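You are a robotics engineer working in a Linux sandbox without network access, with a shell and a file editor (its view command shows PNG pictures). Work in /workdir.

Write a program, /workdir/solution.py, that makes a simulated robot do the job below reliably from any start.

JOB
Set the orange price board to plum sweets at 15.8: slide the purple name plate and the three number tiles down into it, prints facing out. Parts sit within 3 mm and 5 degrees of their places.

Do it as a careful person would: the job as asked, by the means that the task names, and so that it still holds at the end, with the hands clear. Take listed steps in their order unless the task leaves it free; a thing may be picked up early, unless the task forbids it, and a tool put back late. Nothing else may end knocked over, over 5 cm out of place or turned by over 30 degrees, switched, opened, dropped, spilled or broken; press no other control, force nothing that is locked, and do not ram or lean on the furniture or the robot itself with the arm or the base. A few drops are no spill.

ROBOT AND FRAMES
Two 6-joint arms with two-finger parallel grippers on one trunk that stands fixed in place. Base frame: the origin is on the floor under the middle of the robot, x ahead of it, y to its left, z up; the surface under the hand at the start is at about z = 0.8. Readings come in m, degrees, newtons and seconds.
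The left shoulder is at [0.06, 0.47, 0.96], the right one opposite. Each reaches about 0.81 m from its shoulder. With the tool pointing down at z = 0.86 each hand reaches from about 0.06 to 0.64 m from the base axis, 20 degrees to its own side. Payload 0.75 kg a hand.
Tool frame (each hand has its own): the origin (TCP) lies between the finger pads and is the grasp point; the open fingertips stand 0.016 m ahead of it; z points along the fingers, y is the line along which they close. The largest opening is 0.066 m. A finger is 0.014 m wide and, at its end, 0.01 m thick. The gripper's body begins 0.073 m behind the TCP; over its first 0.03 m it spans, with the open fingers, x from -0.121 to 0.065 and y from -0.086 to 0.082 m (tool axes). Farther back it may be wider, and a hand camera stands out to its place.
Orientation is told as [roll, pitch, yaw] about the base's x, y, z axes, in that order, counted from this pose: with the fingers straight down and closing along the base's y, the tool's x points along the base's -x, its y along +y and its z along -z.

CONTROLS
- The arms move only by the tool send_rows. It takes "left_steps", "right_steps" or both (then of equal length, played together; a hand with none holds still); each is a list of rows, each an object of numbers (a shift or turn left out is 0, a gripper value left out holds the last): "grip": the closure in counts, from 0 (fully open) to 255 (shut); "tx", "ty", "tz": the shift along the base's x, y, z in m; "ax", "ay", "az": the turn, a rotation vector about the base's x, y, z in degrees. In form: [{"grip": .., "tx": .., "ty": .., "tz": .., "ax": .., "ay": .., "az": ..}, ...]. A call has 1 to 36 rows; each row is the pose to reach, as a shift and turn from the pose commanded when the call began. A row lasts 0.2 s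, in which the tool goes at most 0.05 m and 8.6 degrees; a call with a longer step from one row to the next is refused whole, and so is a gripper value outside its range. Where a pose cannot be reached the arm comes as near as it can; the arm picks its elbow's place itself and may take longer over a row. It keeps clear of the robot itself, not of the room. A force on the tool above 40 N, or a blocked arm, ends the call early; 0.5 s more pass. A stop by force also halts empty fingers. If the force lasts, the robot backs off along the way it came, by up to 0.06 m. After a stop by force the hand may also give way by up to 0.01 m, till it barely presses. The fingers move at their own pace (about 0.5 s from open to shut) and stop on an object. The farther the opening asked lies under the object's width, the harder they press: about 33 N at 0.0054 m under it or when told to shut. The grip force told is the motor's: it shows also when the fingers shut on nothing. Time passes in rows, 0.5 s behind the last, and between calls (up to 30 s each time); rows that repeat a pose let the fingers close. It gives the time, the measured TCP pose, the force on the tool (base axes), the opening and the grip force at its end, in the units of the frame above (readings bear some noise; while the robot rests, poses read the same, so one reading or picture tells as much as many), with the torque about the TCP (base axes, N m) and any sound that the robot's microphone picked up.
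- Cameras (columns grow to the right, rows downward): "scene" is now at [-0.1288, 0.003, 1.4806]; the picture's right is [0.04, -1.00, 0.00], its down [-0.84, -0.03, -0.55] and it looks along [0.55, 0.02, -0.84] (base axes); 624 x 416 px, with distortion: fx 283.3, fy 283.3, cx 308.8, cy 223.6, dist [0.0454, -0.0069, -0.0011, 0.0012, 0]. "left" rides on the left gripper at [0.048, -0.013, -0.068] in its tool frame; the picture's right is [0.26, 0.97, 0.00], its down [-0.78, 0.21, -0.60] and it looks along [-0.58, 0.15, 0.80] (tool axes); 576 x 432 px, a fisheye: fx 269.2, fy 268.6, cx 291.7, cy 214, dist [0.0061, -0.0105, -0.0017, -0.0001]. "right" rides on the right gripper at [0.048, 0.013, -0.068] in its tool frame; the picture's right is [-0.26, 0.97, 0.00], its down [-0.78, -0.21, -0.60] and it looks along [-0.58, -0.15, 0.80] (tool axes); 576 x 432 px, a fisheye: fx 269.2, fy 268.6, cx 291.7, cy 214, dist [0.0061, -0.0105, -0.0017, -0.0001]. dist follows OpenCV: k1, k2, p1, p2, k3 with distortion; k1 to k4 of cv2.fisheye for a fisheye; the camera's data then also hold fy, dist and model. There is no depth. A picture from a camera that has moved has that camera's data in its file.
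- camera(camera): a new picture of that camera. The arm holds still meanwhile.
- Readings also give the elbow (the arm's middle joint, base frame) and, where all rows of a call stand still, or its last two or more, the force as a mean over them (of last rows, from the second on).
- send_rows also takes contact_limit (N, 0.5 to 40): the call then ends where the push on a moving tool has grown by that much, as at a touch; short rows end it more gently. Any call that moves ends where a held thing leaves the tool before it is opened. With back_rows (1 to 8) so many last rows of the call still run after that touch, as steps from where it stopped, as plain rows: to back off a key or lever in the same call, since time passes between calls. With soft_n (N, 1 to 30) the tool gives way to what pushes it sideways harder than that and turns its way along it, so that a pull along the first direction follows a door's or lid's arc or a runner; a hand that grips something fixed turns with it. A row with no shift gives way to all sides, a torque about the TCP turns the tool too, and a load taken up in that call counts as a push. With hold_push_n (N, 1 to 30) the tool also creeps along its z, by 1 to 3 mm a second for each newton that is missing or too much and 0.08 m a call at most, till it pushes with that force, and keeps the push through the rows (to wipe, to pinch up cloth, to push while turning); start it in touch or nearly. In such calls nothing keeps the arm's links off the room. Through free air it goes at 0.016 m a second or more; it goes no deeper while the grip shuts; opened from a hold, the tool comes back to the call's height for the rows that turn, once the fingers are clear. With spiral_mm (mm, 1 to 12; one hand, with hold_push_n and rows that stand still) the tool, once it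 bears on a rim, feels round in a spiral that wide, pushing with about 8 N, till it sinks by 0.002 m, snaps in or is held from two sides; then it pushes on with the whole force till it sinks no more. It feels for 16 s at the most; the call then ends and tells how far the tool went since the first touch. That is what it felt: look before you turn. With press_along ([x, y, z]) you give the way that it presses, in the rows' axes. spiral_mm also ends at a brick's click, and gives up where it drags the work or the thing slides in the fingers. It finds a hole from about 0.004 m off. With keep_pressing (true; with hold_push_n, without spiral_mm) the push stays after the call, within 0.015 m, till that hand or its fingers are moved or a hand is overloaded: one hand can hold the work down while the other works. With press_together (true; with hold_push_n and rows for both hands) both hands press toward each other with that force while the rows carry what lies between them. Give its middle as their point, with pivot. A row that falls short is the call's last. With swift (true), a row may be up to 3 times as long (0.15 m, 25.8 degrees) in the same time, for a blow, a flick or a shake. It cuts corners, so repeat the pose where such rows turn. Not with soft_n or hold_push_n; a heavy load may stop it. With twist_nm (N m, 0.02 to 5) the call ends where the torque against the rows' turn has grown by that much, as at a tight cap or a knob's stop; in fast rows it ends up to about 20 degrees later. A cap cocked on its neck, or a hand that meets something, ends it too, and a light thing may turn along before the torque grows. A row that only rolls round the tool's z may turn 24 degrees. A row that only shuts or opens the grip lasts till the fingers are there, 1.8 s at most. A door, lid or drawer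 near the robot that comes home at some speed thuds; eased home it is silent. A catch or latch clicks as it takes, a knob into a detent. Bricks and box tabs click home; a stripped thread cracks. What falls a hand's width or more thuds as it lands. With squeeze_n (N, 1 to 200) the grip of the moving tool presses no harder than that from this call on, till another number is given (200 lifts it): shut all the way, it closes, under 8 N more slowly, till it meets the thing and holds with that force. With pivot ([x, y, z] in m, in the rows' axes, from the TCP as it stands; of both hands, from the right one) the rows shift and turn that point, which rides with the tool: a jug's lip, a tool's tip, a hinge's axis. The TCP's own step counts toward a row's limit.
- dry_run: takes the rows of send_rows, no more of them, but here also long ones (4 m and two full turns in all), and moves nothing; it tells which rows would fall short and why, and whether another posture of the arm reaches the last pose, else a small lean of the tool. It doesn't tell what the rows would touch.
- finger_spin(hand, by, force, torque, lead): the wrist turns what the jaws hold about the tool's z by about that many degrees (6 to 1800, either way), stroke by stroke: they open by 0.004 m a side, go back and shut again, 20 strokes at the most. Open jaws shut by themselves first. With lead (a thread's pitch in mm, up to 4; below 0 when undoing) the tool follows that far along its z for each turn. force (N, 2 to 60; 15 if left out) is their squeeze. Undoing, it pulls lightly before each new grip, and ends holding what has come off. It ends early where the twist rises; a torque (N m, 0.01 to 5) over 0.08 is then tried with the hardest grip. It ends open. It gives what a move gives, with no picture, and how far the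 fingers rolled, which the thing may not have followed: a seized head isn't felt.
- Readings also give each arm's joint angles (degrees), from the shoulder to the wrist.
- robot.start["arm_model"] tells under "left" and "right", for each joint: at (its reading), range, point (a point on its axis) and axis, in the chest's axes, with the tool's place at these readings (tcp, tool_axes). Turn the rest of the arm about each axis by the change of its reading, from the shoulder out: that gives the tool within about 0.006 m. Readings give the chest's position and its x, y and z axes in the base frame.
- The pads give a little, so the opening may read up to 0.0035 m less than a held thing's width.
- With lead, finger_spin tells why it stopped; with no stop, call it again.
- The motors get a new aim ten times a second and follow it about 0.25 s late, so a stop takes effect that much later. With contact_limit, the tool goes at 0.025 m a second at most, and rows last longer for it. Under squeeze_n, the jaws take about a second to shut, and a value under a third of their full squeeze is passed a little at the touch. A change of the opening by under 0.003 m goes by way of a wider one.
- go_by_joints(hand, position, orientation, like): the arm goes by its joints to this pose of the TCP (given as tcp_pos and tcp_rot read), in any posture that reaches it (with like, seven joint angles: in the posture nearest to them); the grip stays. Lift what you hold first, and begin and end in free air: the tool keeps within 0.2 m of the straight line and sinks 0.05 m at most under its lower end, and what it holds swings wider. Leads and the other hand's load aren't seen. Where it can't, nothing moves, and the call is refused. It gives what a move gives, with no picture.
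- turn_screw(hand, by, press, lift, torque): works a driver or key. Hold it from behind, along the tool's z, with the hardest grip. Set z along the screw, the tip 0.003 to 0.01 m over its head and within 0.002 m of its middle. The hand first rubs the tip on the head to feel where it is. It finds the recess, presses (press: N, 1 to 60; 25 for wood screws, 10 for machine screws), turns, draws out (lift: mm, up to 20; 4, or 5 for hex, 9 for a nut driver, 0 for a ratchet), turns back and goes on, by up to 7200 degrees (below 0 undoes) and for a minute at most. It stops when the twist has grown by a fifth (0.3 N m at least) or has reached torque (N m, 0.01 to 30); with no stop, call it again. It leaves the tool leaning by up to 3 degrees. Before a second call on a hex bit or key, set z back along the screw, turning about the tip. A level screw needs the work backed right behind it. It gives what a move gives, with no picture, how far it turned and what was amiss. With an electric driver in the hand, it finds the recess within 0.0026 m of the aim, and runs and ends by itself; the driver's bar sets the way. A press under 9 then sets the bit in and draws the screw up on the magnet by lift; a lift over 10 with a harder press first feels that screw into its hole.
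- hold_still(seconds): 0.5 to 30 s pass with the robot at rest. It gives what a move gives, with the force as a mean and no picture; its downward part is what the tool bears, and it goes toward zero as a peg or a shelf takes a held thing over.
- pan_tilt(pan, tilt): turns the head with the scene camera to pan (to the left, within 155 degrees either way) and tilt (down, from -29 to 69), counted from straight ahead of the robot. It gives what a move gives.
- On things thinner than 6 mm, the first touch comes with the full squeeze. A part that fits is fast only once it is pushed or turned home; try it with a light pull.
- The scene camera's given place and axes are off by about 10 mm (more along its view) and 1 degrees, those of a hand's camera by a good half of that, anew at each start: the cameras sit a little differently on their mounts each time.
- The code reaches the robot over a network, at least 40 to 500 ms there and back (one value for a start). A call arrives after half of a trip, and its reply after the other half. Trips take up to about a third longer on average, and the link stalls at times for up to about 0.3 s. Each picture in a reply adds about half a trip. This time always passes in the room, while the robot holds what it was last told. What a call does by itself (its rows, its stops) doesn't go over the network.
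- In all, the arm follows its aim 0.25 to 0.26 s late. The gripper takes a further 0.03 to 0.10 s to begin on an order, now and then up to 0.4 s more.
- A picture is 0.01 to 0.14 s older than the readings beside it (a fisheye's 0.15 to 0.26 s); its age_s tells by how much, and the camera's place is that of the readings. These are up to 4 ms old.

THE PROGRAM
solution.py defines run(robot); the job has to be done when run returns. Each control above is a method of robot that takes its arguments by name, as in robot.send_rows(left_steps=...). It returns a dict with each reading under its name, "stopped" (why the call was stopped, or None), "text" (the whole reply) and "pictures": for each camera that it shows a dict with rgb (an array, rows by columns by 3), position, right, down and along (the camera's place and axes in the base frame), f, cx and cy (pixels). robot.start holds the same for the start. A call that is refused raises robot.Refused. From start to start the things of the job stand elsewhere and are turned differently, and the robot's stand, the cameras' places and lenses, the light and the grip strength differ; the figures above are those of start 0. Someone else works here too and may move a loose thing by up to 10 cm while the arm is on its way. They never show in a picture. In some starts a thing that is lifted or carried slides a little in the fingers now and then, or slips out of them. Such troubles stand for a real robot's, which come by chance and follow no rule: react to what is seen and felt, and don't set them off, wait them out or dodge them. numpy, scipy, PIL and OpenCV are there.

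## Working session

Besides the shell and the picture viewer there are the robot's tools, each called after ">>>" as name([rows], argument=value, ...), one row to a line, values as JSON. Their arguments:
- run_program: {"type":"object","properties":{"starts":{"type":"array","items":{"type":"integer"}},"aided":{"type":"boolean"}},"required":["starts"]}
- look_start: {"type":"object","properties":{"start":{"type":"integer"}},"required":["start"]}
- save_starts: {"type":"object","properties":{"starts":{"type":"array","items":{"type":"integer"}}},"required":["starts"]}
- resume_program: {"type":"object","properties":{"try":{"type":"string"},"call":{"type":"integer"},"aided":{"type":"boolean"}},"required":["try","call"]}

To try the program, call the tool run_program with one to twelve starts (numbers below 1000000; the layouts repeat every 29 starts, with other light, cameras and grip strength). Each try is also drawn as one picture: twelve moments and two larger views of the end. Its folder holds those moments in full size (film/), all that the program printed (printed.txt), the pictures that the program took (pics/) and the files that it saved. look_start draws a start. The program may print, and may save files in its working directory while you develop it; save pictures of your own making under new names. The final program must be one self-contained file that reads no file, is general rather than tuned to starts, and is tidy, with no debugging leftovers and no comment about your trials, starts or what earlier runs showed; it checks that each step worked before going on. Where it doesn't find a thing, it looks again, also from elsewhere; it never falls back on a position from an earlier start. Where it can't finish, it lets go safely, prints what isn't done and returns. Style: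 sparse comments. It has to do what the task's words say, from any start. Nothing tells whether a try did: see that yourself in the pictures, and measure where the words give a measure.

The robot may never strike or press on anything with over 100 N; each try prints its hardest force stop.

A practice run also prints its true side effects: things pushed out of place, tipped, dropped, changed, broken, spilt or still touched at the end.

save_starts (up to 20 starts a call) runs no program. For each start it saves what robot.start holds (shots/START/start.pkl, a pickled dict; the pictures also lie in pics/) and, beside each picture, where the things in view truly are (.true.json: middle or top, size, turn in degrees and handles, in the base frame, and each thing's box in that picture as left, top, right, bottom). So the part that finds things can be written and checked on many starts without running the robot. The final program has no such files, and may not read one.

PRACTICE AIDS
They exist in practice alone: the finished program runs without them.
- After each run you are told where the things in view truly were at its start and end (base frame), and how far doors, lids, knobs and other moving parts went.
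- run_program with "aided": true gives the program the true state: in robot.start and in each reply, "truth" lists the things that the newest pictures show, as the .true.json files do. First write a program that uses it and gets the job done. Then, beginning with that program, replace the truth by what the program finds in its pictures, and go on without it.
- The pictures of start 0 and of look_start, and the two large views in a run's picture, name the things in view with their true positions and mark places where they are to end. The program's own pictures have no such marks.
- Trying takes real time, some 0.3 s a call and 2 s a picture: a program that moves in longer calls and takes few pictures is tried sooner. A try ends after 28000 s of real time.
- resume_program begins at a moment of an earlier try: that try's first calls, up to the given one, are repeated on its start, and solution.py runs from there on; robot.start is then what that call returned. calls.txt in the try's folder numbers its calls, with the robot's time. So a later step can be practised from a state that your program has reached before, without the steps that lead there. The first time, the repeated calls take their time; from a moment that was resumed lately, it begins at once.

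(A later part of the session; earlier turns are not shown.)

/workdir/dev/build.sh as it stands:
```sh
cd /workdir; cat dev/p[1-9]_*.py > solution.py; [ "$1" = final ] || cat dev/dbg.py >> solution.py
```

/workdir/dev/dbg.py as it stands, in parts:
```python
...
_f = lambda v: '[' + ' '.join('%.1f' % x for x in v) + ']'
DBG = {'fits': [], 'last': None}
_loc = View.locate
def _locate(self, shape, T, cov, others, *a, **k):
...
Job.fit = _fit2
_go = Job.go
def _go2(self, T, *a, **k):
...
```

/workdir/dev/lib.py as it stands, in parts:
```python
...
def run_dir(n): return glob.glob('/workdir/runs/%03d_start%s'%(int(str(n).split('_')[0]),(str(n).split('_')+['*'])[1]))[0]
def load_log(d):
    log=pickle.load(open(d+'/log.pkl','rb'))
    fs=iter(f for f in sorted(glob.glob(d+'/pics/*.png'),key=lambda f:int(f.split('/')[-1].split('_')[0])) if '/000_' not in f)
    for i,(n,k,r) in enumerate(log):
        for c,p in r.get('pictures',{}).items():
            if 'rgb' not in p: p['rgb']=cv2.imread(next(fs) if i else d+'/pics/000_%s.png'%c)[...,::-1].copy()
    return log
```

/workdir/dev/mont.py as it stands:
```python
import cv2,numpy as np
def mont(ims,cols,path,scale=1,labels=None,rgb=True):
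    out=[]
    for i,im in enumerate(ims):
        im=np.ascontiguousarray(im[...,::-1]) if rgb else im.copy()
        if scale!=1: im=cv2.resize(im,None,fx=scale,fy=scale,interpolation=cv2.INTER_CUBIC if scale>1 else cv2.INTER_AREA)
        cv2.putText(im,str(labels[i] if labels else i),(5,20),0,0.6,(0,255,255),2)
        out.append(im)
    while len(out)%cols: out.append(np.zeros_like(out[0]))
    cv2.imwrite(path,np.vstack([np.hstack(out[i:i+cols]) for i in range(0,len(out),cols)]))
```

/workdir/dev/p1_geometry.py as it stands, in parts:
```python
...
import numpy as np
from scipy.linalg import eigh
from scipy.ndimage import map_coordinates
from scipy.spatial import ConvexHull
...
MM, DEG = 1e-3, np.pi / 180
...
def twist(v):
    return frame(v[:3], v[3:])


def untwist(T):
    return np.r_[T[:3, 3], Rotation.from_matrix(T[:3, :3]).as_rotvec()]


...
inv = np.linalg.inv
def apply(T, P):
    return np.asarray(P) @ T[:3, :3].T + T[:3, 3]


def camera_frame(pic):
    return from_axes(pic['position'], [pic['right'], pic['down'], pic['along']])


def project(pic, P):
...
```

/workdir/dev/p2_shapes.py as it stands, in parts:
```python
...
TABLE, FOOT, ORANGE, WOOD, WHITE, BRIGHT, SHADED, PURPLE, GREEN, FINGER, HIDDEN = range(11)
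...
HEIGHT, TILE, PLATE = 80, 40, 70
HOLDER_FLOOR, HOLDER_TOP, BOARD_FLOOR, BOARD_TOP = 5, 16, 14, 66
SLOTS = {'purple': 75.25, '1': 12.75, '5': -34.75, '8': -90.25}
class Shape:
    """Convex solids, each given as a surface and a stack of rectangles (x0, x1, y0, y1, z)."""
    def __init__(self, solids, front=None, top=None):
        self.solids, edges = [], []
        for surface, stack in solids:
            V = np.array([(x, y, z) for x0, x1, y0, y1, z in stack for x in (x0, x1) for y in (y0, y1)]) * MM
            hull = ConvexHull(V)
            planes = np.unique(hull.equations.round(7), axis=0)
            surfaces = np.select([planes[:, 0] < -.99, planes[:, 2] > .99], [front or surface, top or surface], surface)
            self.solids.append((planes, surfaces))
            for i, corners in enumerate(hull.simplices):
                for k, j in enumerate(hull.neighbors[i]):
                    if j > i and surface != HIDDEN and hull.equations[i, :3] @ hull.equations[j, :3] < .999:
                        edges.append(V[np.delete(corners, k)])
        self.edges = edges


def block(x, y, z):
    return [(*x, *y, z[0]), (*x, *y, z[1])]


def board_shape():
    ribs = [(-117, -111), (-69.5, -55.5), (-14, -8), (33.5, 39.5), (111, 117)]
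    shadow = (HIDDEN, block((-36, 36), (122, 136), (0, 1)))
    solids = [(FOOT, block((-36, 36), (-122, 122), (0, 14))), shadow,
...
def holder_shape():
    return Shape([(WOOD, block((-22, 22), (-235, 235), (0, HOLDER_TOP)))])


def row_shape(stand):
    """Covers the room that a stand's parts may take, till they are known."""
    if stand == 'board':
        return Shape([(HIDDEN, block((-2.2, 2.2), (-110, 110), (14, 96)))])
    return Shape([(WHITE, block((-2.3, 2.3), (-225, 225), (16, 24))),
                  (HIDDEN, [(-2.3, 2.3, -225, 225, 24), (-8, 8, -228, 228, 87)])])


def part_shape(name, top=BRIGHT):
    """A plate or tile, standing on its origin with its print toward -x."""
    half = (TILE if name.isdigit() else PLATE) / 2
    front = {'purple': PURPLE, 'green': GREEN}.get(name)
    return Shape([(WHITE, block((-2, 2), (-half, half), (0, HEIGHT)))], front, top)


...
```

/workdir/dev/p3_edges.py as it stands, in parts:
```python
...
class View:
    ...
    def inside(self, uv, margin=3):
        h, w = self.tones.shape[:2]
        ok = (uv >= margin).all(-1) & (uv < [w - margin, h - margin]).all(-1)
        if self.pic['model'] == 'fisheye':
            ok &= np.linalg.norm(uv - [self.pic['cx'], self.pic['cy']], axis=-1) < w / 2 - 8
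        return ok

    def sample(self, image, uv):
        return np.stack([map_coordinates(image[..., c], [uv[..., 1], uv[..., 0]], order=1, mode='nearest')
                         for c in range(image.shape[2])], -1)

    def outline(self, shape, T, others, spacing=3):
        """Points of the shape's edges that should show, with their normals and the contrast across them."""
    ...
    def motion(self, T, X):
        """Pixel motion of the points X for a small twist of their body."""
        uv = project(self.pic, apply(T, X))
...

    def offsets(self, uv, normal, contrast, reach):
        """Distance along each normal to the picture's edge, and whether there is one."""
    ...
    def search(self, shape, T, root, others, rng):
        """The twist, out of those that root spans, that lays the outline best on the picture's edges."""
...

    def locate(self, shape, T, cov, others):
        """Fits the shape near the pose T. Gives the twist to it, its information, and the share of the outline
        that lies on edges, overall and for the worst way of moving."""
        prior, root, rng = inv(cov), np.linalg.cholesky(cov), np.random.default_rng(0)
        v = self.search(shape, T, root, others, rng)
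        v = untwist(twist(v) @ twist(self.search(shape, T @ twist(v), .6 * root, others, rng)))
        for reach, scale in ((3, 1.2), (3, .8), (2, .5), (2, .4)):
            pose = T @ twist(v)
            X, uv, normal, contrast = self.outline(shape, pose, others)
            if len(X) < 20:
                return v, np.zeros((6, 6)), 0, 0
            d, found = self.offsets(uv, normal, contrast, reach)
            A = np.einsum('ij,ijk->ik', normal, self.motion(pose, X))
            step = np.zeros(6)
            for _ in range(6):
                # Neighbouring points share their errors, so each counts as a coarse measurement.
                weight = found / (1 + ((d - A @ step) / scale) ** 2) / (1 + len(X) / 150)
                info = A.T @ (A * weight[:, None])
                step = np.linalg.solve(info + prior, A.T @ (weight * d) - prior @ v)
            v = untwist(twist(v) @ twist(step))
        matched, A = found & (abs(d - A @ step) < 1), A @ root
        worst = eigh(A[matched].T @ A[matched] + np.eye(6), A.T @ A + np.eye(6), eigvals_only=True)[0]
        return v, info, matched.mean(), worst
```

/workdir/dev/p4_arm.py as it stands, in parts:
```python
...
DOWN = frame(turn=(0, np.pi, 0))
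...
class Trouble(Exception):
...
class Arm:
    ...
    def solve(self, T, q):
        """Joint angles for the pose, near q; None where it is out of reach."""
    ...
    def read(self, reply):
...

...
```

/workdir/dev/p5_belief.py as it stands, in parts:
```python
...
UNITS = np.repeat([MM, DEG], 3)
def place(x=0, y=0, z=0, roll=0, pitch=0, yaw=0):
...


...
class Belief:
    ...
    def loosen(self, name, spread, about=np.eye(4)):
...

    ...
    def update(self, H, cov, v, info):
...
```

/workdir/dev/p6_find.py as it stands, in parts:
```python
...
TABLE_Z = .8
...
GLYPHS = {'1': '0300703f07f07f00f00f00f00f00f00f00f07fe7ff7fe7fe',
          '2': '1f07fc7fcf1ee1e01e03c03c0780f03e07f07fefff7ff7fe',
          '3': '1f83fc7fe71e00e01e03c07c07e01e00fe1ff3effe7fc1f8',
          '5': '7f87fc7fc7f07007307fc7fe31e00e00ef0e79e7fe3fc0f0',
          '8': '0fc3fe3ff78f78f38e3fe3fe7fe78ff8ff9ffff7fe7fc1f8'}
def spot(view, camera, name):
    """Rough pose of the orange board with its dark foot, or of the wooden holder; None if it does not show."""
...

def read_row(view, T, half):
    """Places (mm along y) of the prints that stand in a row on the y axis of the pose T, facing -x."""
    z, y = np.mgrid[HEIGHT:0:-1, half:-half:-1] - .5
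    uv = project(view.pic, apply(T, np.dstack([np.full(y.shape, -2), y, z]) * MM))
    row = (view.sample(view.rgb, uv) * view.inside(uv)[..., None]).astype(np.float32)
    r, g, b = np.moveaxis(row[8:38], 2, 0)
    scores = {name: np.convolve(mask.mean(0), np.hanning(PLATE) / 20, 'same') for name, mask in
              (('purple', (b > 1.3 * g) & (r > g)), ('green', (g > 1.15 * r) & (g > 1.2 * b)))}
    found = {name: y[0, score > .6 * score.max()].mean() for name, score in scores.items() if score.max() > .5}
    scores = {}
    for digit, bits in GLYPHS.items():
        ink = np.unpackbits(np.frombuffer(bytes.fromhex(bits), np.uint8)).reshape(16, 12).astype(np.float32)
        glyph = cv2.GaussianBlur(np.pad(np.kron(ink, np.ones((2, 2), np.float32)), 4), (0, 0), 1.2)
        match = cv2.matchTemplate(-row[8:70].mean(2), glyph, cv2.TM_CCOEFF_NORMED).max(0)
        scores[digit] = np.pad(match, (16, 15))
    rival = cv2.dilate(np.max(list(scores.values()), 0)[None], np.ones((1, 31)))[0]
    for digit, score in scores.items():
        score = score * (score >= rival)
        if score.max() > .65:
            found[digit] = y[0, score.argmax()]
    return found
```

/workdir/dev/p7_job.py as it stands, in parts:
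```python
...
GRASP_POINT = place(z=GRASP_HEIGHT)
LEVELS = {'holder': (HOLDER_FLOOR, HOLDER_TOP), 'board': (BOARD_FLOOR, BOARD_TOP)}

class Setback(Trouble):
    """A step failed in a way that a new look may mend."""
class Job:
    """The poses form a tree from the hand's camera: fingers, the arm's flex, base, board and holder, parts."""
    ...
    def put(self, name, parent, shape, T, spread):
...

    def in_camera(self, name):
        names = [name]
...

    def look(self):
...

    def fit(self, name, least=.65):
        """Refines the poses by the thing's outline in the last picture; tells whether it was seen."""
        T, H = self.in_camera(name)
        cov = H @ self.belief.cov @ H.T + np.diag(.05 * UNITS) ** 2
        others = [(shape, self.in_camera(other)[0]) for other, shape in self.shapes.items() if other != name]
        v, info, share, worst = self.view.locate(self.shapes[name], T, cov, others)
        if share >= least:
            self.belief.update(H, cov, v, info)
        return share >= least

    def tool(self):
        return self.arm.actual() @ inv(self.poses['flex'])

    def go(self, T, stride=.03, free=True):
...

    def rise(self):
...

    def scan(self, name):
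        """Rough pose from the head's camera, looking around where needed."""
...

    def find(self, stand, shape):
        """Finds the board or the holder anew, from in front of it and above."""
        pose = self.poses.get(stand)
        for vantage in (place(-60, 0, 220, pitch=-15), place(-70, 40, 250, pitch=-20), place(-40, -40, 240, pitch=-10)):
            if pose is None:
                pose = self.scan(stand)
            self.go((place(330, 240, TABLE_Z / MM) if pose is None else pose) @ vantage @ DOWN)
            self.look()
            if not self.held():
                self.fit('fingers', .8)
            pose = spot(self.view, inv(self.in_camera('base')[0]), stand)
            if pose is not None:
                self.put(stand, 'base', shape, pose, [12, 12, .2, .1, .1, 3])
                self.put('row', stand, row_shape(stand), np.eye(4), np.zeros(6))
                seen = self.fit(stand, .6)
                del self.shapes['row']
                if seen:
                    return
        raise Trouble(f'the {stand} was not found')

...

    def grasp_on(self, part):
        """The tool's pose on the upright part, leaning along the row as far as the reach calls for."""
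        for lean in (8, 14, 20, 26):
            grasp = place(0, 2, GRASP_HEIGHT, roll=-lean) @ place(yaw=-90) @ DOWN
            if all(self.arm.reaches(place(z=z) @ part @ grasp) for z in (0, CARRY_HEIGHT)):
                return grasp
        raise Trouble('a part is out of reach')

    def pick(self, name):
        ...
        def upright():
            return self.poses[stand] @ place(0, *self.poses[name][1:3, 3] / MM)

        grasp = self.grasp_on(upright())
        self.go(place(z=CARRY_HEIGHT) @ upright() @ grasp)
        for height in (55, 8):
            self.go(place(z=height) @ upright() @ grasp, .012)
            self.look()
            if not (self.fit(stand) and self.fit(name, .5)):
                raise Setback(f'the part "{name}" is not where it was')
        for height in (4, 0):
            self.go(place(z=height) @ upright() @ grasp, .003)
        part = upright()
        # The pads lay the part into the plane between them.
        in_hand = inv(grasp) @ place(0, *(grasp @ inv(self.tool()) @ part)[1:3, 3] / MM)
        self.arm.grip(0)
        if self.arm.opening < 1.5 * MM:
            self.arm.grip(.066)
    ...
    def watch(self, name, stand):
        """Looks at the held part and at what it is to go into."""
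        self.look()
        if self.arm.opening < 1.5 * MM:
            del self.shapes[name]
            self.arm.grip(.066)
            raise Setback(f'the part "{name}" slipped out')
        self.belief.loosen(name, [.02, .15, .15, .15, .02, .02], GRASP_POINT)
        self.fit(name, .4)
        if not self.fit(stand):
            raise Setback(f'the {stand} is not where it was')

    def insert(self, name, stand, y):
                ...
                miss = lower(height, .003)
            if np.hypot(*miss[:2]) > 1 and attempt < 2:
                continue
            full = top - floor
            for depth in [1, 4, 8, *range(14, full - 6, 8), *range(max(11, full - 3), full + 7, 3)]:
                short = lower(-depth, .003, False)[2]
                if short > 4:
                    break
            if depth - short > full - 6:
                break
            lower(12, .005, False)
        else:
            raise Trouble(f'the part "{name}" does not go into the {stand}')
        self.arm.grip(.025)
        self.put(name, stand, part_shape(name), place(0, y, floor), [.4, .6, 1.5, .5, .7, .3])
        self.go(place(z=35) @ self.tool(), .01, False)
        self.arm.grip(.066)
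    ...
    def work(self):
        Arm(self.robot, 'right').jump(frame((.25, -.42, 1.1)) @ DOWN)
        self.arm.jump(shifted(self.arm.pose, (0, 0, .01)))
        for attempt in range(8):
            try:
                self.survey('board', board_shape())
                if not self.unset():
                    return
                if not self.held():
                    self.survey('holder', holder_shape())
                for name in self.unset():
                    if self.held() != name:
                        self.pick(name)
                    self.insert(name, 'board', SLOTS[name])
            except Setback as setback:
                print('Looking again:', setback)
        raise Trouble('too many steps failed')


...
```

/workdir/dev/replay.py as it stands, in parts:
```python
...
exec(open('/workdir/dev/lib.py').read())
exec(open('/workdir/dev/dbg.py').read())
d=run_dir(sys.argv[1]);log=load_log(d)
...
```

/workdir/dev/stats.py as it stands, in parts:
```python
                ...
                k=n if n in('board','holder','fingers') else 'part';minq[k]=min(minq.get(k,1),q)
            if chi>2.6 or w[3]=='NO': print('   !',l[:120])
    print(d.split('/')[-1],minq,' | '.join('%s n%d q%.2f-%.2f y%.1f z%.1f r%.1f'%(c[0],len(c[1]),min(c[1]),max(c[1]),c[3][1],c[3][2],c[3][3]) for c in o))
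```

```bash
cd /workdir; grep -E "FIT" runs/014_start12/dbg.txt | grep -E "^(14[0-9]|15[0-9]|19[0-9]) " | cut -c1-170; grep -E "^5 FIT" runs/014_start13/dbg.txt | cut -c1-220; for s in 6 7 8 9 10 13; do tail -4 runs/014_start$s/dbg.txt | sed 's/v .*pose//' | tr '\n' ' '; echo; done
```

```text
151 FIT board ok q 0.94 0.47 n 187 v [0.5 -0.1 0.2 -0.1 -0.0 -0.0] chi 1.0 sd [0.2 0.3 0.6 0.3 0.2 0.1] pose [397.8 294.7 799.9 -0.0 0.0 -1.4] E [0.7 -0.0 0.0 0.9 -1.2 1.
151 FIT 8 ok q 1.00 1.00 n 49 v [0.1 0.1 -0.4 -0.1 0.3 0.1] chi 0.7 sd [0.4 0.5 1.1 0.4 0.4 0.3] pose [0.1 -90.2 13.7 -0.1 0.3 0.1] 
154 FIT fingers ok q 1.00 1.00 n 161 v [0.0 -0.0 0.0 -0.0 0.0 -0.0] chi 0.4 sd [0.1 0.1 0.2 0.2 0.1 0.1] pose [-5.0 1.9 84.5 31.0 24.3 -72.5] 
154 FIT board ok q 0.81 0.05 n 106 v [5.5 1.5 1.2 -0.6 0.3 -1.6] chi 1.0 sd [1.1 1.4 3.4 0.9 1.0 0.4] pose [391.4 299.6 800.0 -0.0 0.0 -1.4] E [0.8 -0.1 0.0 0.8 -1.1 1.8]
154 FIT board ok q 0.93 0.90 n 167 v [1.0 -2.0 -3.6 0.7 1.2 0.2] chi 1.7 sd [0.4 0.3 0.9 0.4 0.5 0.2] pose [397.4 296.6 800.0 0.0 0.0 -0.9] E [0.7 -0.1 0.0 0.7 -1.2 1.8][
154 FIT purple ok q 0.98 0.94 n 51 v [0.3 0.6 1.3 -0.1 -1.3 -0.0] chi 1.7 sd [0.6 1.0 1.3 0.6 0.4 0.3] pose [0.1 72.6 15.4 -0.0 -0.9 0.0] 
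154 FIT 1 ok q 0.98 0.93 n 46 v [0.1 4.1 1.3 -0.4 -0.4 -0.1] chi 2.3 sd [0.5 0.7 1.2 0.6 0.4 0.3] pose [0.1 11.5 15.4 -0.3 -0.3 -0.0] 
154 FIT 5 ok q 1.00 1.00 n 40 v [0.2 2.8 1.8 -0.3 -0.3 -0.0] chi 1.7 sd [0.5 0.7 1.2 0.5 0.5 0.3] pose [0.2 -35.7 15.8 -0.2 -0.2 0.0] 
154 FIT 8 ok q 0.94 0.78 n 36 v [0.2 0.7 1.7 -0.1 -0.3 0.1] chi 0.9 sd [0.5 0.9 1.3 0.6 0.5 0.3] pose [0.2 -89.8 15.7 -0.1 -0.2 0.0] 
156 FIT fingers ok q 0.99 0.95 n 144 v [-0.0 -0.0 -0.0 -0.0 -0.0 -0.0] chi 0.2 sd [0.1 0.1 0.1 0.2 0.1 0.1] pose [-5.1 1.9 84.5 31.0 24.3 -72.6] 
156 FIT holder ok q 0.92 0.14 n 139 v [13.0 -10.2 1.5 -0.1 -0.2 -0.1] chi 1.4 sd [0.7 2.7 1.9 0.7 0.7 0.3] pose [269.3 200.5 800.0 -0.0 0.0 5.9] E [0.7 -0.0 0.0 0.8 -1.2 
156 FIT holder ok q 0.97 0.93 n 235 v [-0.5 -0.3 1.2 0.4 -0.0 0.1] chi 0.9 sd [0.4 1.9 0.9 0.5 0.6 0.2] pose [269.1 198.8 800.0 0.0 0.0 6.0] E [0.7 -0.1 0.0 0.8 -1.2 1.8]
156 FIT green ok q 0.89 0.73 n 54 v [0.6 -6.5 -1.2 -0.1 -3.5 -0.2] chi 2.1 sd [0.8 1.2 1.7 0.5 0.4 0.3] pose [0.0 191.7 5.0 0.0 -3.4 -0.1] 
156 FIT 2 ok q 0.91 0.79 n 43 v [0.2 -2.7 -0.4 0.1 5.0 0.1] chi 1.8 sd [0.6 0.7 1.2 0.4 0.5 0.3] pose [0.1 -146.7 5.0 0.0 4.8 0.1] 
156 FIT 3 ok q 0.80 0.50 n 40 v [0.1 3.0 -0.1 -0.1 4.5 -0.1] chi 1.7 sd [0.5 0.5 0.9 0.4 0.4 0.3] pose [0.0 59.0 5.0 -0.0 4.4 -0.0] 
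159 FIT board ok q 0.78 0.35 n 264 v [5.2 -3.9 -0.4 -0.4 -0.0 -0.0] chi 0.8 sd [0.2 0.5 0.5 0.3 0.3 0.1] pose [395.4 297.5 800.0 -0.0 0.0 -1.2] E [0.6 -0.1 0.1 0.8 -1.2 1
159 FIT purple ok q 0.97 0.86 n 76 v [0.3 1.2 -1.2 -0.2 0.1 0.0] chi 1.4 sd [0.2 0.8 0.8 0.5 0.1 0.2] pose [0.4 73.5 14.5 -0.1 -0.5 0.0] 
192 FIT board ok q 0.97 0.82 n 298 v [0.1 -0.2 0.1 -0.0 -0.1 0.0] chi 0.5 sd [0.1 0.3 0.4 0.2 0.2 0.1] pose [395.2 297.6 800.0 -0.0 0.0 -1.2] E [0.6 -0.2 0.1 0.8 -1.2 1.8
192 FIT purple ok q 0.89 0.41 n 134 v [0.2 0.1 1.0 -0.0 -0.2 0.1] chi 0.9 sd [0.2 0.5 0.9 0.4 0.2 0.2] pose [0.2 75.3 14.9 -0.0 -0.2 0.1] 
195 FIT fingers ok q 1.00 1.00 n 161 v [-0.0 0.0 0.0 -0.0 0.0 -0.0] chi 0.3 sd [0.1 0.1 0.1 0.1 0.1 0.1] pose [-5.1 1.9 84.5 31.0 24.3 -72.6] 
195 FIT board ok q 0.90 0.84 n 118 v [3.4 -0.0 1.2 -0.6 0.3 -1.1] chi 0.8 sd [1.0 1.4 3.0 0.8 1.0 0.4] pose [389.4 297.9 800.0 -0.0 0.0 -0.9] E [0.7 -0.2 0.1 0.8 -1.1 1.8
195 FIT board ok q 0.93 0.91 n 168 v [0.9 -1.6 -3.1 0.5 1.1 0.1] chi 1.4 sd [0.4 0.3 0.9 0.4 0.5 0.2] pose [394.5 295.3 800.0 -0.0 0.0 -0.7] E [0.7 -0.2 0.1 0.7 -1.2 1.8]
195 FIT purple ok q 0.96 0.91 n 51 v [0.3 -0.2 1.3 -0.1 -1.2 -0.1] chi 1.6 sd [0.6 1.0 1.4 0.6 0.5 0.3] pose [0.2 73.4 15.5 0.0 -0.8 -0.0] 
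195 FIT 1 ok q 0.95 0.83 n 40 v [0.2 3.2 1.6 -0.3 -0.6 -0.1] chi 1.9 sd [0.5 0.7 1.2 0.6 0.4 0.4] pose [0.1 11.6 15.7 -0.2 -0.4 -0.0] 
195 FIT 5 ok q 0.97 0.89 n 40 v [0.2 1.9 1.6 -0.2 -0.3 -0.0] chi 1.3 sd [0.5 0.7 1.2 0.6 0.5 0.3] pose [0.2 -35.6 15.7 -0.1 -0.2 0.0] 
195 FIT 8 ok q 1.00 1.00 n 36 v [0.2 0.1 1.4 0.0 -0.2 0.1] chi 0.7 sd [0.5 0.8 1.3 0.6 0.5 0.3] pose [0.1 -90.4 15.4 -0.0 -0.2 0.0] 
5 FIT fingers ok q 1.00 1.00 n 161 v [-5.8 -3.0 -1.8 -0.6 -0.3 0.6] chi 2.1 sd [0.1 0.1 0.3 0.3 0.2 0.3] pose [-4.4 3.7 85.2 30.6 23.8 -71.7] 
5 FIT board ok q 0.69 0.39 n 142 v [-1.5 -2.3 -8.3 -0.7 2.2 -0.2] chi 1.3 sd [0.6 0.5 1.9 1.0 0.9 0.3] pose [499.1 260.0 800.0 -0.0 0.0 -2.6] E [0.4 -0.5 -0.2 -1.5 -0.5 0.2][-0.4 -0.0 0.3 0.1 0.4 0.0]
5 FIT board ok q 0.66 0.43 n 288 v [-1.3 0.9 4.6 1.8 1.6 0.4] chi 2.9 sd [0.3 0.3 0.7 0.5 0.4 0.3] pose [509.6 254.8 800.0 0.0 0.0 -1.8] E [-0.5 -0.2 0.2 -0.6 -2.7 0.1][-1.5 -0.2 -0.1 -0.3 1.2 0.0]
174 FIT purple ok q 0.97 0.65 n 30  [0.0 74.5 12.9 0.1 0.0 -0.0]  174 FIT 1 ok q 0.89 0.56 n 36  [-0.0 12.2 14.5 -0.1 0.2 -0.0]  174 FIT 5 ok q 0.98 0.90 n 43  [-0.0 -35.0 13.9 -0.2 0.2 -0.0]  174 FIT 8 ok q 0.94 0.82 n 26  [0.0 -90.6 13.9 -0.0 0.2 0.0]  
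168 FIT purple ok q 0.73 0.29 n 36  [0.0 76.2 12.7 0.1 -0.0 -0.1]  168 FIT 1 ok q 0.97 0.88 n 37  [-0.0 12.3 14.1 -0.1 0.2 -0.0]  168 FIT 5 ok q 1.00 1.00 n 37  [-0.0 -34.7 14.2 -0.1 0.1 -0.0]  168 FIT 8 ok q 0.96 0.90 n 37  [0.0 -90.7 13.9 -0.0 0.2 0.0]  
160 FIT purple ok q 0.97 0.64 n 32  [0.0 74.2 12.9 0.1 0.0 -0.0]  160 FIT 1 ok q 1.00 1.00 n 37  [-0.0 12.2 14.7 -0.2 0.1 -0.0]  160 FIT 5 ok q 1.00 1.00 n 37  [0.0 -34.9 14.1 -0.1 0.1 -0.0]  160 FIT 8 ok q 0.97 0.90 n 35  [0.1 -90.6 14.3 -0.0 0.0 0.0]  
155 FIT purple ok q 0.77 0.46 n 42  [0.0 76.3 12.6 0.0 -0.0 -0.0]  155 FIT 1 ok q 0.97 0.86 n 38  [0.0 11.8 15.0 -0.1 -0.3 -0.0]  155 FIT 5 ok q 1.00 1.00 n 40  [0.1 -34.6 14.9 -0.1 -0.2 -0.0]  155 FIT 8 ok q 1.00 1.00 n 29  [0.0 -90.8 13.8 -0.0 0.2 0.0]  
159 FIT purple ok q 0.70 0.39 n 45  [0.0 76.5 12.5 0.0 -0.0 -0.0]  159 FIT 1 ok q 0.98 0.88 n 41  [0.0 12.2 14.5 -0.1 0.0 -0.0]  159 FIT 5 ok q 0.98 0.90 n 42  [0.0 -35.0 14.6 -0.1 0.0 0.0]  159 FIT 8 ok q 1.00 1.00 n 29  [0.0 -90.3 13.8 0.0 0.1 0.0]  
168 FIT purple ok q 1.00 1.00 n 31  [0.0 74.6 12.7 0.1 0.1 -0.0]  168 FIT 1 ok q 1.00 1.00 n 44  [0.0 12.1 14.4 -0.2 -0.1 -0.0]  168 FIT 5 ok q 1.00 1.00 n 40  [0.1 -34.8 14.5 -0.1 -0.1 -0.0]  168 FIT 8 ok q 0.96 0.89 n 27  [0.0 -90.1 13.7 0.0 0.1 0.0]  
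```

```bash
cd /workdir; python3 - <<'E'
p='dev/p2_shapes.py'; s=open(p).read()
a=s.index('def row_shape');b=s.index('def part_shape')
s=s[:a]+'''def row_shape():
    """Covers the room that the holder's parts may take, till they are known."""
    shape = Shape([(WHITE, block((-2.3, 2.3), (-225, 225), (16, 24))),
                   (HIDDEN, [(-2.3, 2.3, -225, 225, 24), (-8, 8, -228, 228, 87)])])
    shape.edges = []
    return shape


'''+s[b:]
s=s.replace('''        self.edges = edges
''','''        self.edges = edges

    def joined(self, others):
        """This shape and the others, each given with its pose on it, as one."""
        whole = Shape([])
        for shape, T in [(self, np.eye(4)), *others]:
            whole.solids += [(planes @ inv(T), surfaces) for planes, surfaces in shape.solids]
            whole.edges += [apply(T, edge) for edge in shape.edges]
        return whole
''')
open(p,'w').write(s)

p='dev/p3_edges.py'; s=open(p).read()
a=s.index('    def locate(')
s=s[:a]+'''    def refine(self, shape, T, v, prior, others):
        """Gives the refined twist, its information, and the share of the outline that then lies on edges."""
        for reach, scale in ((3, 1.2), (3, .8), (2, .5), (2, .4)):
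            pose = T @ twist(v)
            X, uv, normal, contrast = self.outline(shape, pose, others)
            if len(X) < 20:
                return v, np.zeros((6, 6)), 0
            d, found = self.offsets(uv, normal, contrast, reach)
            A = np.einsum('ij,ijk->ik', normal, self.motion(pose, X))
            step = np.zeros(6)
            for _ in range(6):
                # Neighbouring points share their errors, so each counts as a coarse measurement.
                weight = found / (1 + ((d - A @ step) / scale) ** 2) / (1 + len(X) / 150)
                info = A.T @ (A * weight[:, None])
                step = np.linalg.solve(info + prior, A.T @ (weight * d) - prior @ v)
            v = untwist(twist(v) @ twist(step))
        return v, info, np.mean(found & (abs(d - A @ step) < 1))

    def locate(self, shape, T, cov, others, guide):
        """Fits the shape near the pose T; the guide is the shape with what stands in it."""
        prior, root, rng, fits = inv(cov), np.linalg.cholesky(cov), np.random.default_rng(0), []
        while len(fits) < 3 and all(share < .85 for _, _, share in fits):
            v = self.search(guide, T, root, others, rng)
            v = untwist(twist(v) @ twist(self.search(guide, T @ twist(v), .6 * root, others, rng)))
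            fits.append(self.refine(shape, T, v, prior, others))
        return max(fits, key=lambda fit: fit[2] - .005 * fit[0] @ prior @ fit[0])
'''
open(p,'w').write(s)
p='dev/p1_geometry.py'; s=open(p).read()
s=s.replace("from scipy.linalg import eigh\n","")
open(p,'w').write(s)

p='dev/p6_find.py'; s=open(p).read()
a=s.index('def read_row(')
s=s[:a]+'''def read_row(view, T, half):
    """Places (mm along y) of the prints that stand in a row on the y axis of the pose T, facing -x."""
    z, y = np.mgrid[HEIGHT:0:-1, half:-half:-1] - .5
    rows = []
    for lean in (0, -4, 4):
        uv = project(view.pic, apply(T @ place(pitch=lean), np.dstack([np.full(y.shape, -2), y, z]) * MM))
        rows.append((view.sample(view.rgb, uv) * view.inside(uv)[..., None]).astype(np.float32))
    r, g, b = np.moveaxis(rows[0][8:38], 2, 0)
    scores = {name: np.convolve(mask.mean(0), np.hanning(PLATE) / 20, 'same') for name, mask in
              (('purple', (b > 1.3 * g) & (r > g)), ('green', (g > 1.15 * r) & (g > 1.2 * b)))}
    found = {name: y[0, score > .6 * score.max()].mean() for name, score in scores.items() if score.max() > .5}
    scores = {}
    for digit, bits in GLYPHS.items():
        ink = np.unpackbits(np.frombuffer(bytes.fromhex(bits), np.uint8)).reshape(16, 12).astype(np.float32)
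        glyph = cv2.GaussianBlur(np.pad(np.kron(ink, np.ones((2, 2), np.float32)), 4), (0, 0), 1.2)
        match = [cv2.matchTemplate(-row[8:70].mean(2), glyph, cv2.TM_CCOEFF_NORMED).max(0) for row in rows]
        scores[digit] = np.pad(np.max(match, 0), (16, 15))
    rival = cv2.dilate(np.max(list(scores.values()), 0)[None], np.ones((1, 31)))[0]
    read_row.scores = scores
    for digit, score in scores.items():
        score = score * (score >= rival)
        if score.max() > .65:
            found[digit] = y[0, score.argmax()]
    return found
'''
open(p,'w').write(s)
E
cat > dev/tread.py <<'E'
exec(open('/workdir/dev/lib.py').read())
import re
# rebuild the poses from the outlines that the runs stored is not possible; use spot + fit anew
for run,ids in (('14_11',(8,86,90,94)),('14_13',(8,)),('14_10',(8,)),('14_6',(8,)),('14_12',(8,156)),('14_7',(8,))):
    log=load_log(run_dir(run))
    for i in ids:
        pic=log[i][2]['pictures']['left'];v=View(pic);C=camera_frame(pic)
        T=inv(C)@spot(v,C,'holder');cov=np.diag(np.array([12,12,8,2,2,3])*UNITS)**2
        w,_,q=v.locate(holder_shape(),T,cov,[(row_shape(),T)],holder_shape().joined([(row_shape(),np.eye(4))]));T=T@twist(w)
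        row=read_row(v,T@place(z=5),240);S=read_row.scores
        at=lambda d,y:S[d][max(0,int(239.5-y)-8):int(239.5-y)+8].max()
        print(run,i,'q%.2f'%q,{k:int(y) for k,y in row.items()},{d:'%.2f/%.2f'%(at(d,y),max(at(e,y) for e in S if e!=d)) for d,y in row.items() if d in S},{d:'%.2f'%S[d].max() for d in S if d not in row})
E
python3 dev/tread.py
```

```text
14_11 8 q0.98 {'purple': -78, 'green': 195, '1': -5, '2': -145, '3': 53, '5': -205, '8': 112} {'1': '0.95/0.72', '2': '0.94/0.75', '3': '0.94/0.78', '5': '0.92/0.83', '8': '0.93/0.77'} {}
14_11 86 q0.95 {'green': 192, '2': -152, '3': 45, '8': 104} {'2': '0.95/0.76', '3': '0.93/0.76', '8': '0.93/0.76'} {'1': '0.72', '5': '0.75'}
14_11 90 q0.99 {'green': 192, '2': -152, '3': 45, '8': 104} {'2': '0.95/0.76', '3': '0.93/0.77', '8': '0.92/0.76'} {'1': '0.72', '5': '0.74'}
14_11 94 q0.99 {'green': 192, '2': -152, '3': 44, '8': 104} {'2': '0.95/0.76', '3': '0.93/0.77', '8': '0.93/0.77'} {'1': '0.72', '5': '0.75'}
14_13 8 q0.93 {'purple': -83, 'green': 187, '1': -12, '2': -151, '3': 45, '5': -205, '8': 107} {'1': '0.95/0.73', '2': '0.94/0.75', '3': '0.94/0.77', '5': '0.93/0.82', '8': '0.92/0.76'} {}
14_10 8 q0.99 {'purple': -53, 'green': 203, '1': 17, '2': -132, '3': 73, '5': -195, '8': 128} {'1': '0.94/0.67', '2': '0.93/0.72', '3': '0.93/0.77', '5': '0.88/0.76', '8': '0.90/0.78'} {}
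14_6 8 q1.00 {'purple': -87, 'green': 185, '1': -16, '2': -153, '3': 41, '5': -205, '8': 101} {'1': '0.94/0.75', '2': '0.95/0.74', '3': '0.94/0.79', '5': '0.94/0.84', '8': '0.94/0.77'} {}
14_12 8 q0.96 {'purple': -82, 'green': 190, '1': -10, '2': -148, '3': 48, '5': -206, '8': 108} {'1': '0.95/0.74', '2': '0.95/0.75', '3': '0.95/0.78', '5': '0.93/0.83', '8': '0.95/0.77'} {}
14_12 156 q0.94 {'green': 192, '2': -150, '3': 48} {'2': '0.96/0.75', '3': '0.95/0.78'} {'1': '0.72', '5': '0.69', '8': '0.78'}
14_7 8 q1.00 {'purple': -60, 'green': 197, '1': 9, '2': -137, '3': 66, '5': -198, '8': 122} {'1': '0.95/0.72', '2': '0.93/0.73', '3': '0.95/0.77', '5': '0.90/0.78', '8': '0.92/0.79'} {}
```

```bash
cd /workdir; cat > /tmp/t.py <<'E'
exec(open('/workdir/dev/lib.py').read())
log=load_log(run_dir('14_11'));ims=[]
for i in (8,86):
    pic=log[i][2]['pictures']['left'];v=View(pic);C=camera_frame(pic)
    T=inv(C)@spot(v,C,'holder');cov=np.diag(np.array([12,12,8,2,2,3])*UNITS)**2
    w,_,q=v.locate(holder_shape(),T,cov,[(row_shape(),T)],holder_shape().joined([(row_shape(),np.eye(4))]));T=T@twist(w);print(w/UNITS)
    z, y = np.mgrid[90:-10:-1, 280:-280:-1] - .5
    for lean in (-5,4):
        uv=project(pic,apply(T@place(z=5)@place(pitch=lean),np.dstack([np.full(y.shape,-2),y,z])*MM))
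        ims.append(cv2.resize((np.clip(v.sample(v.rgb,uv),0,1)*255).astype(np.uint8),None,fx=2,fy=2))
mont(ims,1,'/tmp/m1.png')
E
python3 /tmp/t.py
```

```text
[ 8.79 10.9  11.1   1.07  0.07  0.13]
[  8.09 -13.15  12.28  -0.67   0.12  -0.89]
```

View /tmp/m1.png

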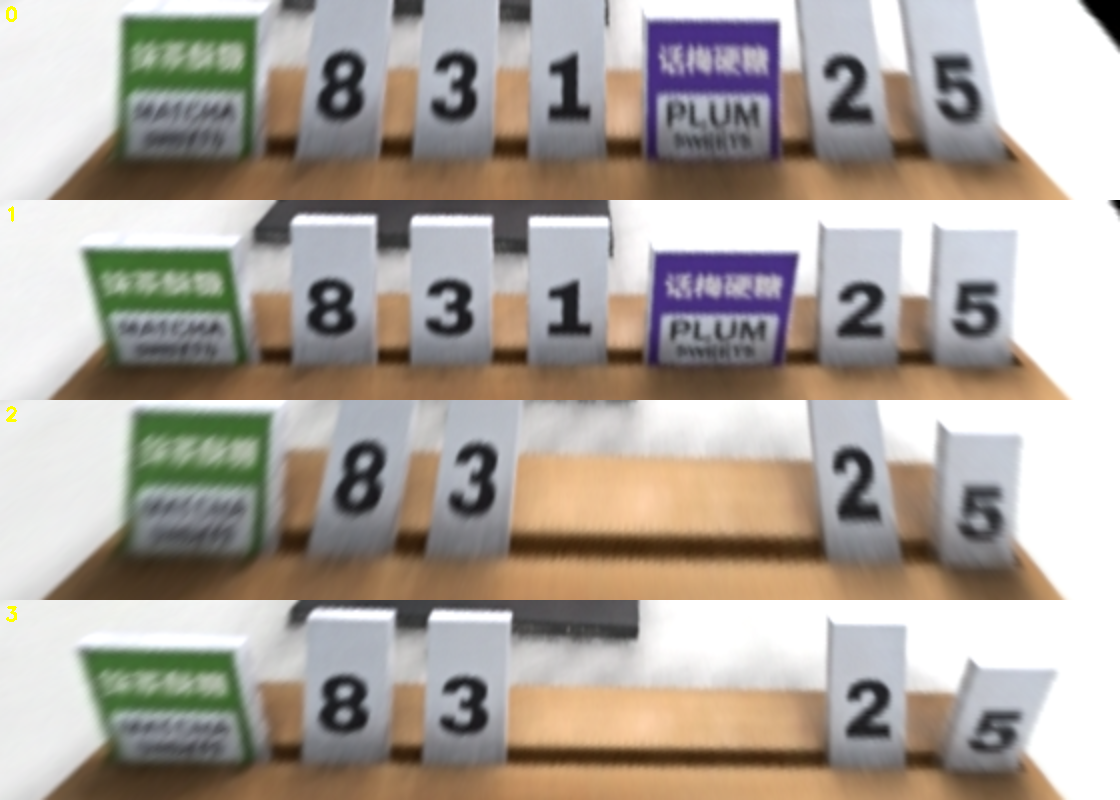

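```bash
cd /workdir; python3 - <<'E'
p='dev/p6_find.py'; s=open(p).read()
a=s.index('def read_row(')
s=s[:a]+'''def read_row(view, T, half):
    """Place (mm along y) and lean of each print that stands in a row on the y axis of the pose T, facing -x."""
    z, y = np.mgrid[HEIGHT:0:-1, half:-half:-1] - .5
    leans, rows = (0, -3, 3, -6, 6), []
    for lean in leans:
        uv = project(view.pic, apply(T @ place(pitch=lean), np.dstack([np.full(y.shape, -2), y, z]) * MM))
        rows.append((view.sample(view.rgb, uv) * view.inside(uv)[..., None]).astype(np.float32))
    r, g, b = np.moveaxis(rows[0][8:38], 2, 0)
    scores = {name: np.convolve(mask.mean(0), np.hanning(PLATE) / 20, 'same') for name, mask in
              (('purple', (b > 1.3 * g) & (r > g)), ('green', (g > 1.15 * r) & (g > 1.2 * b)))}
    found = {name: (y[0, score > .6 * score.max()].mean(), 0) for name, score in scores.items() if score.max() > .5}
    scores = {}
    for digit, bits in GLYPHS.items():
        ink = np.unpackbits(np.frombuffer(bytes.fromhex(bits), np.uint8)).reshape(16, 12).astype(np.float32)
        glyph = cv2.GaussianBlur(np.pad(np.kron(ink, np.ones((2, 2), np.float32)), 4), (0, 0), 1.2)
        match = [cv2.matchTemplate(-row.mean(2), glyph, cv2.TM_CCOEFF_NORMED).max(0) for row in rows]
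        scores[digit] = np.pad(match, ((0, 0), (16, 15)))
    rival = cv2.dilate(np.max(list(scores.values()), (0, 1))[None], np.ones((1, 31)))
    read_row.scores = {d: s.max(0) for d, s in scores.items()}
    for digit, score in scores.items():
        score = score * (score >= rival)
        i, k = np.unravel_index(score.argmax(), score.shape)
        if score[i, k] > .72:
            found[digit] = y[0, k], leans[i]
    return found
'''
open(p,'w').write(s)

p='dev/p7_job.py'; s=open(p).read()
a=s.index('    def fit(self');b=s.index('    def tool(self')
s=s[:a]+'''    def match(self, name):
        T, H = self.in_camera(name)
        cov = H @ self.belief.cov @ H.T + np.diag(.05 * UNITS) ** 2
        others = [(shape, self.in_camera(other)[0]) for other, shape in self.shapes.items() if other != name]
        guide = self.shapes[name].joined([(self.shapes[part], self.poses[part]) for part in self.parts(name)])
        v, info, share = self.view.locate(self.shapes[name], T, cov, others, guide)
        return share, (H, cov, v, info)

    def fit(self, name, least=.65, slack=None, about=np.eye(4)):
        """Refines the poses by the thing's outline in the last picture; tells whether it was seen.
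        Slack is how far the thing may have shifted, and is used only if the picture speaks for it."""
        share, match = self.match(name)
        if slack is not None and share < .88:
            tight = self.belief.cov.copy()
            self.belief.loosen(name, slack, about)
            loose_share, loose_match = self.match(name)
            if loose_share > share + .12:
                share, match = loose_share, loose_match
            else:
                self.belief.cov = tight
        if share >= least:
            self.belief.update(*match)
        return share >= least

'''+s[b:]
a=s.index('    def find(self');b=s.index('    def grasp_on(self')
s=s[:a]+'''    def find(self, stand):
        """Finds the board or the holder anew, from in front of it and above."""
        pose = self.poses.get(stand)
        for vantage in (VANTAGE, place(-70, 40, 250, pitch=-20), place(-40, -40, 240, pitch=-10)):
            if pose is None:
                pose = self.scan(stand)
            self.go((place(330, 240, TABLE_Z / MM) if pose is None else pose) @ vantage @ DOWN)
            self.look()
            if not self.held():
                self.fit('fingers', .8)
            pose = spot(self.view, inv(self.in_camera('base')[0]), stand)
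            if pose is not None:
                self.put(stand, 'base', STANDS[stand], pose, [12, 12, .2, .1, .1, 3])
                if self.fit(stand):
                    return
        raise Trouble(f'the {stand} was not found')

    def survey(self, stand, wanted):
        """Finds the stand and reads which parts are in it, looking along it till the wanted ones show."""
        self.rise()
        if stand == 'holder':
            self.forget(stand)
            self.put('row', stand, row_shape(), np.eye(4), np.zeros(6))
        self.find(stand)
        self.forget(stand)
        for shift in (0, -110, 110):
            if shift:
                self.go(self.poses[stand] @ place(y=shift) @ VANTAGE @ DOWN)
                self.look()
                self.fit(stand)
            floor = LEVELS[stand][0]
            row = read_row(self.view, self.in_camera(stand)[0] @ place(z=floor), 260 if stand == 'holder' else 130)
            new = [name for name in row if name not in self.shapes or self.parents[name] not in (stand, 'fingers')]
            for name in new:
                y, lean = row[name]
                if stand == 'holder':
                    self.put(name, stand, part_shape(name), place(0, y, floor, pitch=lean), [.3, 4, .2, .2, 3, .3])
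                else:
                    slot = min(SLOTS.values(), key=lambda slot: abs(slot - y))
                    self.put(name, stand, part_shape(name), place(0, slot, floor), [.4, .6, 3, .5, .7, .3])
            for name in new:
                self.fit(name)
            self.fit(stand)
            if set(wanted) <= set(self.parts(stand)):
                return

    def parts(self, parent):
        return [name for name in self.shapes if self.parents.get(name) == parent]

    def forget(self, stand):
        for name in self.parts(stand):
            del self.shapes[name]

    def held(self):
        return next(iter(self.parts('fingers')), None)

    def unset(self):
        """The parts that do not sit in their slots."""
        return [name for name, y in SLOTS.items() if name not in self.parts('board')
                or np.linalg.norm(self.poses[name][:3, 3] / MM - [0, y, BOARD_FLOOR]) > 3]

'''+s[b:]
s=s.replace("""LEVELS = {""","""VANTAGE = place(-60, 0, 220, pitch=-15)
STANDS = {'holder': holder_shape(), 'board': board_shape()}
LEVELS = {""")
s=s.replace("self.fit(stand) and self.fit(name, .5)):\n                raise Setback(f'the part \"{name}\" is not where","self.fit(stand) and self.fit(name, .5, [0, 2, 0, 0, 5, 0])):\n                raise Setback(f'the part \"{name}\" is not where")
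s=s.replace("self.fit(name, .4)","self.fit(name, .4, [.2, 3, 5, 5, .2, .2], GRASP_POINT)")
s=s.replace("if depth - short > full - 6:","if depth - short > full / 2:")
s=s.replace("self.survey('board', board_shape())","self.survey('board', self.parts('board'))")
s=s.replace("self.survey('holder', holder_shape())","self.survey('holder', [name for name in self.unset() if name not in self.parts('board')])")
open(p,'w').write(s)

p='dev/dbg.py'; s=open(p).read()
a=s.index('_loc = View.locate');b=s.index('_go = Job.go')
s=s[:a]+'''_match = Job.match
def _match2(self, name):
    share, m = _match(self, name)
    others = [(shape, self.in_camera(o)[0]) for o, shape in self.shapes.items() if o != name]
    DBG['last'].append((share, m, self.view.outline(self.shapes[name], self.in_camera(name)[0] @ twist(m[2]), others)[1])); return share, m
Job.match = _match2
_fit = Job.fit
def _fit2(self, name, *a, **k):
    DBG['last'] = L = []; ok = _fit(self, name, *a, **k); slid = len(L) > 1 and L[1][0] > L[0][0] + .12
    q, (H, cov, v, info), uv = L[int(slid)]
    i = max(j for j, l in enumerate(self.robot.log) if l[0] == 'camera')
    DBG['fits'].append((i, name, uv, ok))
    print(i, 'FIT', name, 'ok' if ok else 'NO', 'q %.2f %s n %d' % (q, ('SLID%.2f' % L[0][0] if slid else '(%.2f)' % L[-1][0]) if len(L) > 1 else '-', len(uv)), 'v', _f(v / UNITS), 'chi %.1f' % np.sqrt(v @ inv(cov) @ v), 'sd', _f(np.sqrt(np.diag(inv(info + inv(cov)))) / UNITS),
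          'pose', _f(untwist(self.belief.pose[name]) / UNITS) if self.parents.get(name) != 'fingers' else _f(untwist(inv(self.belief.pose[name]) @ DOWN @ place(yaw=90)) / UNITS), 'E ' + _f(self.arm.offset / DEG) + _f(untwist(self.belief.pose['flex']) / UNITS) if self.parents.get(name) == 'base' else '')
    return ok
Job.fit = _fit2
'''+s[b:]
open(p,'w').write(s)
E
sed -i "s/chi>2.6 or w\[3\]=='NO'/chi>3 or w[3]=='NO' or 'SLID' in l/" dev/stats.py
sed -i "s/^for run,ids/for run,ids/; s/{k:int(y) for k,y in row.items()}/{k:(int(y),l) for k,(y,l) in row.items()}/; s/for d,y in row.items() if d in S/for d,(y,l) in row.items() if d in S/; s/,240);S=/,260);S=/; s/239.5/259.5/g; s/(8,86,90,94)/(8,86)/" dev/tread.py; python3 dev/tread.py
```

```text
14_11 8 q0.98 {'purple': (-78, 0), 'green': (195, 0), '1': (-5, -3), '2': (-146, -3), '3': (52, -3), '5': (-201, -3), '8': (112, 0)} {'1': '0.96/0.72', '2': '0.95/0.75', '3': '0.95/0.78', '5': '0.93/0.83', '8': '0.93/0.78'} {}
14_11 86 q0.95 {'green': (192, 0), '2': (-152, 0), '3': (45, 0), '5': (-210, -6), '8': (104, 0)} {'2': '0.95/0.76', '3': '0.93/0.77', '5': '0.83/0.80', '8': '0.93/0.76'} {'1': '0.72'}
14_13 8 q0.93 {'purple': (-83, 0), 'green': (187, 0), '1': (-12, 0), '2': (-151, 0), '3': (45, 0), '5': (-205, 0), '8': (107, 3)} {'1': '0.95/0.74', '2': '0.94/0.75', '3': '0.94/0.78', '5': '0.93/0.83', '8': '0.92/0.76'} {}
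14_10 8 q0.99 {'purple': (-53, 0), 'green': (203, 0), '1': (17, 0), '2': (-131, 3), '3': (73, 0), '5': (-197, 6), '8': (128, 0)} {'1': '0.94/0.67', '2': '0.93/0.72', '3': '0.93/0.77', '5': '0.87/0.78', '8': '0.90/0.78'} {}
14_6 8 q1.00 {'purple': (-87, 0), 'green': (185, 0), '1': (-17, -3), '2': (-154, -3), '3': (41, 0), '5': (-206, -3), '8': (101, 0)} {'1': '0.94/0.74', '2': '0.96/0.75', '3': '0.94/0.79', '5': '0.94/0.84', '8': '0.94/0.77'} {}
14_12 8 q0.96 {'purple': (-82, 0), 'green': (190, 0), '1': (-10, -3), '2': (-149, -3), '3': (48, 0), '5': (-203, -3), '8': (108, 0)} {'1': '0.95/0.74', '2': '0.95/0.75', '3': '0.95/0.78', '5': '0.93/0.83', '8': '0.95/0.77'} {}
14_12 156 q0.94 {'green': (192, 0), '2': (-150, 0), '3': (48, 0)} {'2': '0.96/0.75', '3': '0.95/0.78'} {'1': '0.72', '5': '0.69', '8': '0.78'}
14_7 8 q1.00 {'purple': (-60, 0), 'green': (197, 0), '1': (9, 3), '2': (-137, 3), '3': (66, 0), '5': (-197, 3), '8': (124, 3)} {'1': '0.95/0.72', '2': '0.93/0.73', '3': '0.95/0.78', '5': '0.89/0.80', '8': '0.92/0.79'} {}
```

```bash
cd /workdir; python3 - <<'E'
p='dev/p6_find.py'; s=open(p).read()
a=s.index('def read_row(')
s=s[:a]+'''def read_row(view, T, half):
    """Places (mm along y) of the prints that stand in a row on the y axis of the pose T, facing -x."""
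    z, y = np.mgrid[HEIGHT:0:-1, half:-half:-1] - .5
    rows = []
    for lean in (0, -3, 3, -6, 6):
        uv = project(view.pic, apply(T @ place(pitch=lean), np.dstack([np.full(y.shape, -2), y, z]) * MM))
        rows.append((view.sample(view.rgb, uv) * view.inside(uv)[..., None]).astype(np.float32))
    r, g, b = np.moveaxis(rows[0][8:38], 2, 0)
    scores = {name: np.convolve(mask.mean(0), np.hanning(PLATE) / 20, 'same') for name, mask in
              (('purple', (b > 1.3 * g) & (r > g)), ('green', (g > 1.15 * r) & (g > 1.2 * b)))}
    found = {name: y[0, score > .6 * score.max()].mean() for name, score in scores.items() if score.max() > .5}
    scores = {}
    for digit, bits in GLYPHS.items():
        ink = np.unpackbits(np.frombuffer(bytes.fromhex(bits), np.uint8)).reshape(16, 12).astype(np.float32)
        glyph = cv2.GaussianBlur(np.pad(np.kron(ink, np.ones((2, 2), np.float32)), 4), (0, 0), 1.2)
        match = [cv2.matchTemplate(-row.mean(2), glyph, cv2.TM_CCOEFF_NORMED) for row in rows]
        scores[digit] = np.pad(np.max(match, (0, 1)), (16, 15))
    for digit, score in scores.items():
        rival = np.max([other for key, other in scores.items() if key != digit], 0)
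        score = score * (score > cv2.dilate(rival[None], np.ones((1, 31)))[0] + .04)
        if score.max() > .72:
            found[digit] = y[0, score.argmax()]
    return found
'''
open(p,'w').write(s)
p='dev/p7_job.py'; s=open(p).read()
s=s.replace("""                y, lean = row[name]
                if stand == 'holder':
                    self.put(name, stand, part_shape(name), place(0, y, floor, pitch=lean), [.3, 4, .2, .2, 3, .3])
                else:
                    slot = min(SLOTS.values(), key=lambda slot: abs(slot - y))
""","""                if stand == 'holder':
                    self.put(name, stand, part_shape(name), place(0, row[name], floor), [.3, 5, .2, .2, 3.5, .3])
                else:
                    slot = min(SLOTS.values(), key=lambda y: abs(y - row[name]))
""")
open(p,'w').write(s)
E
sh dev/build.sh
```

```text
(no output)
```

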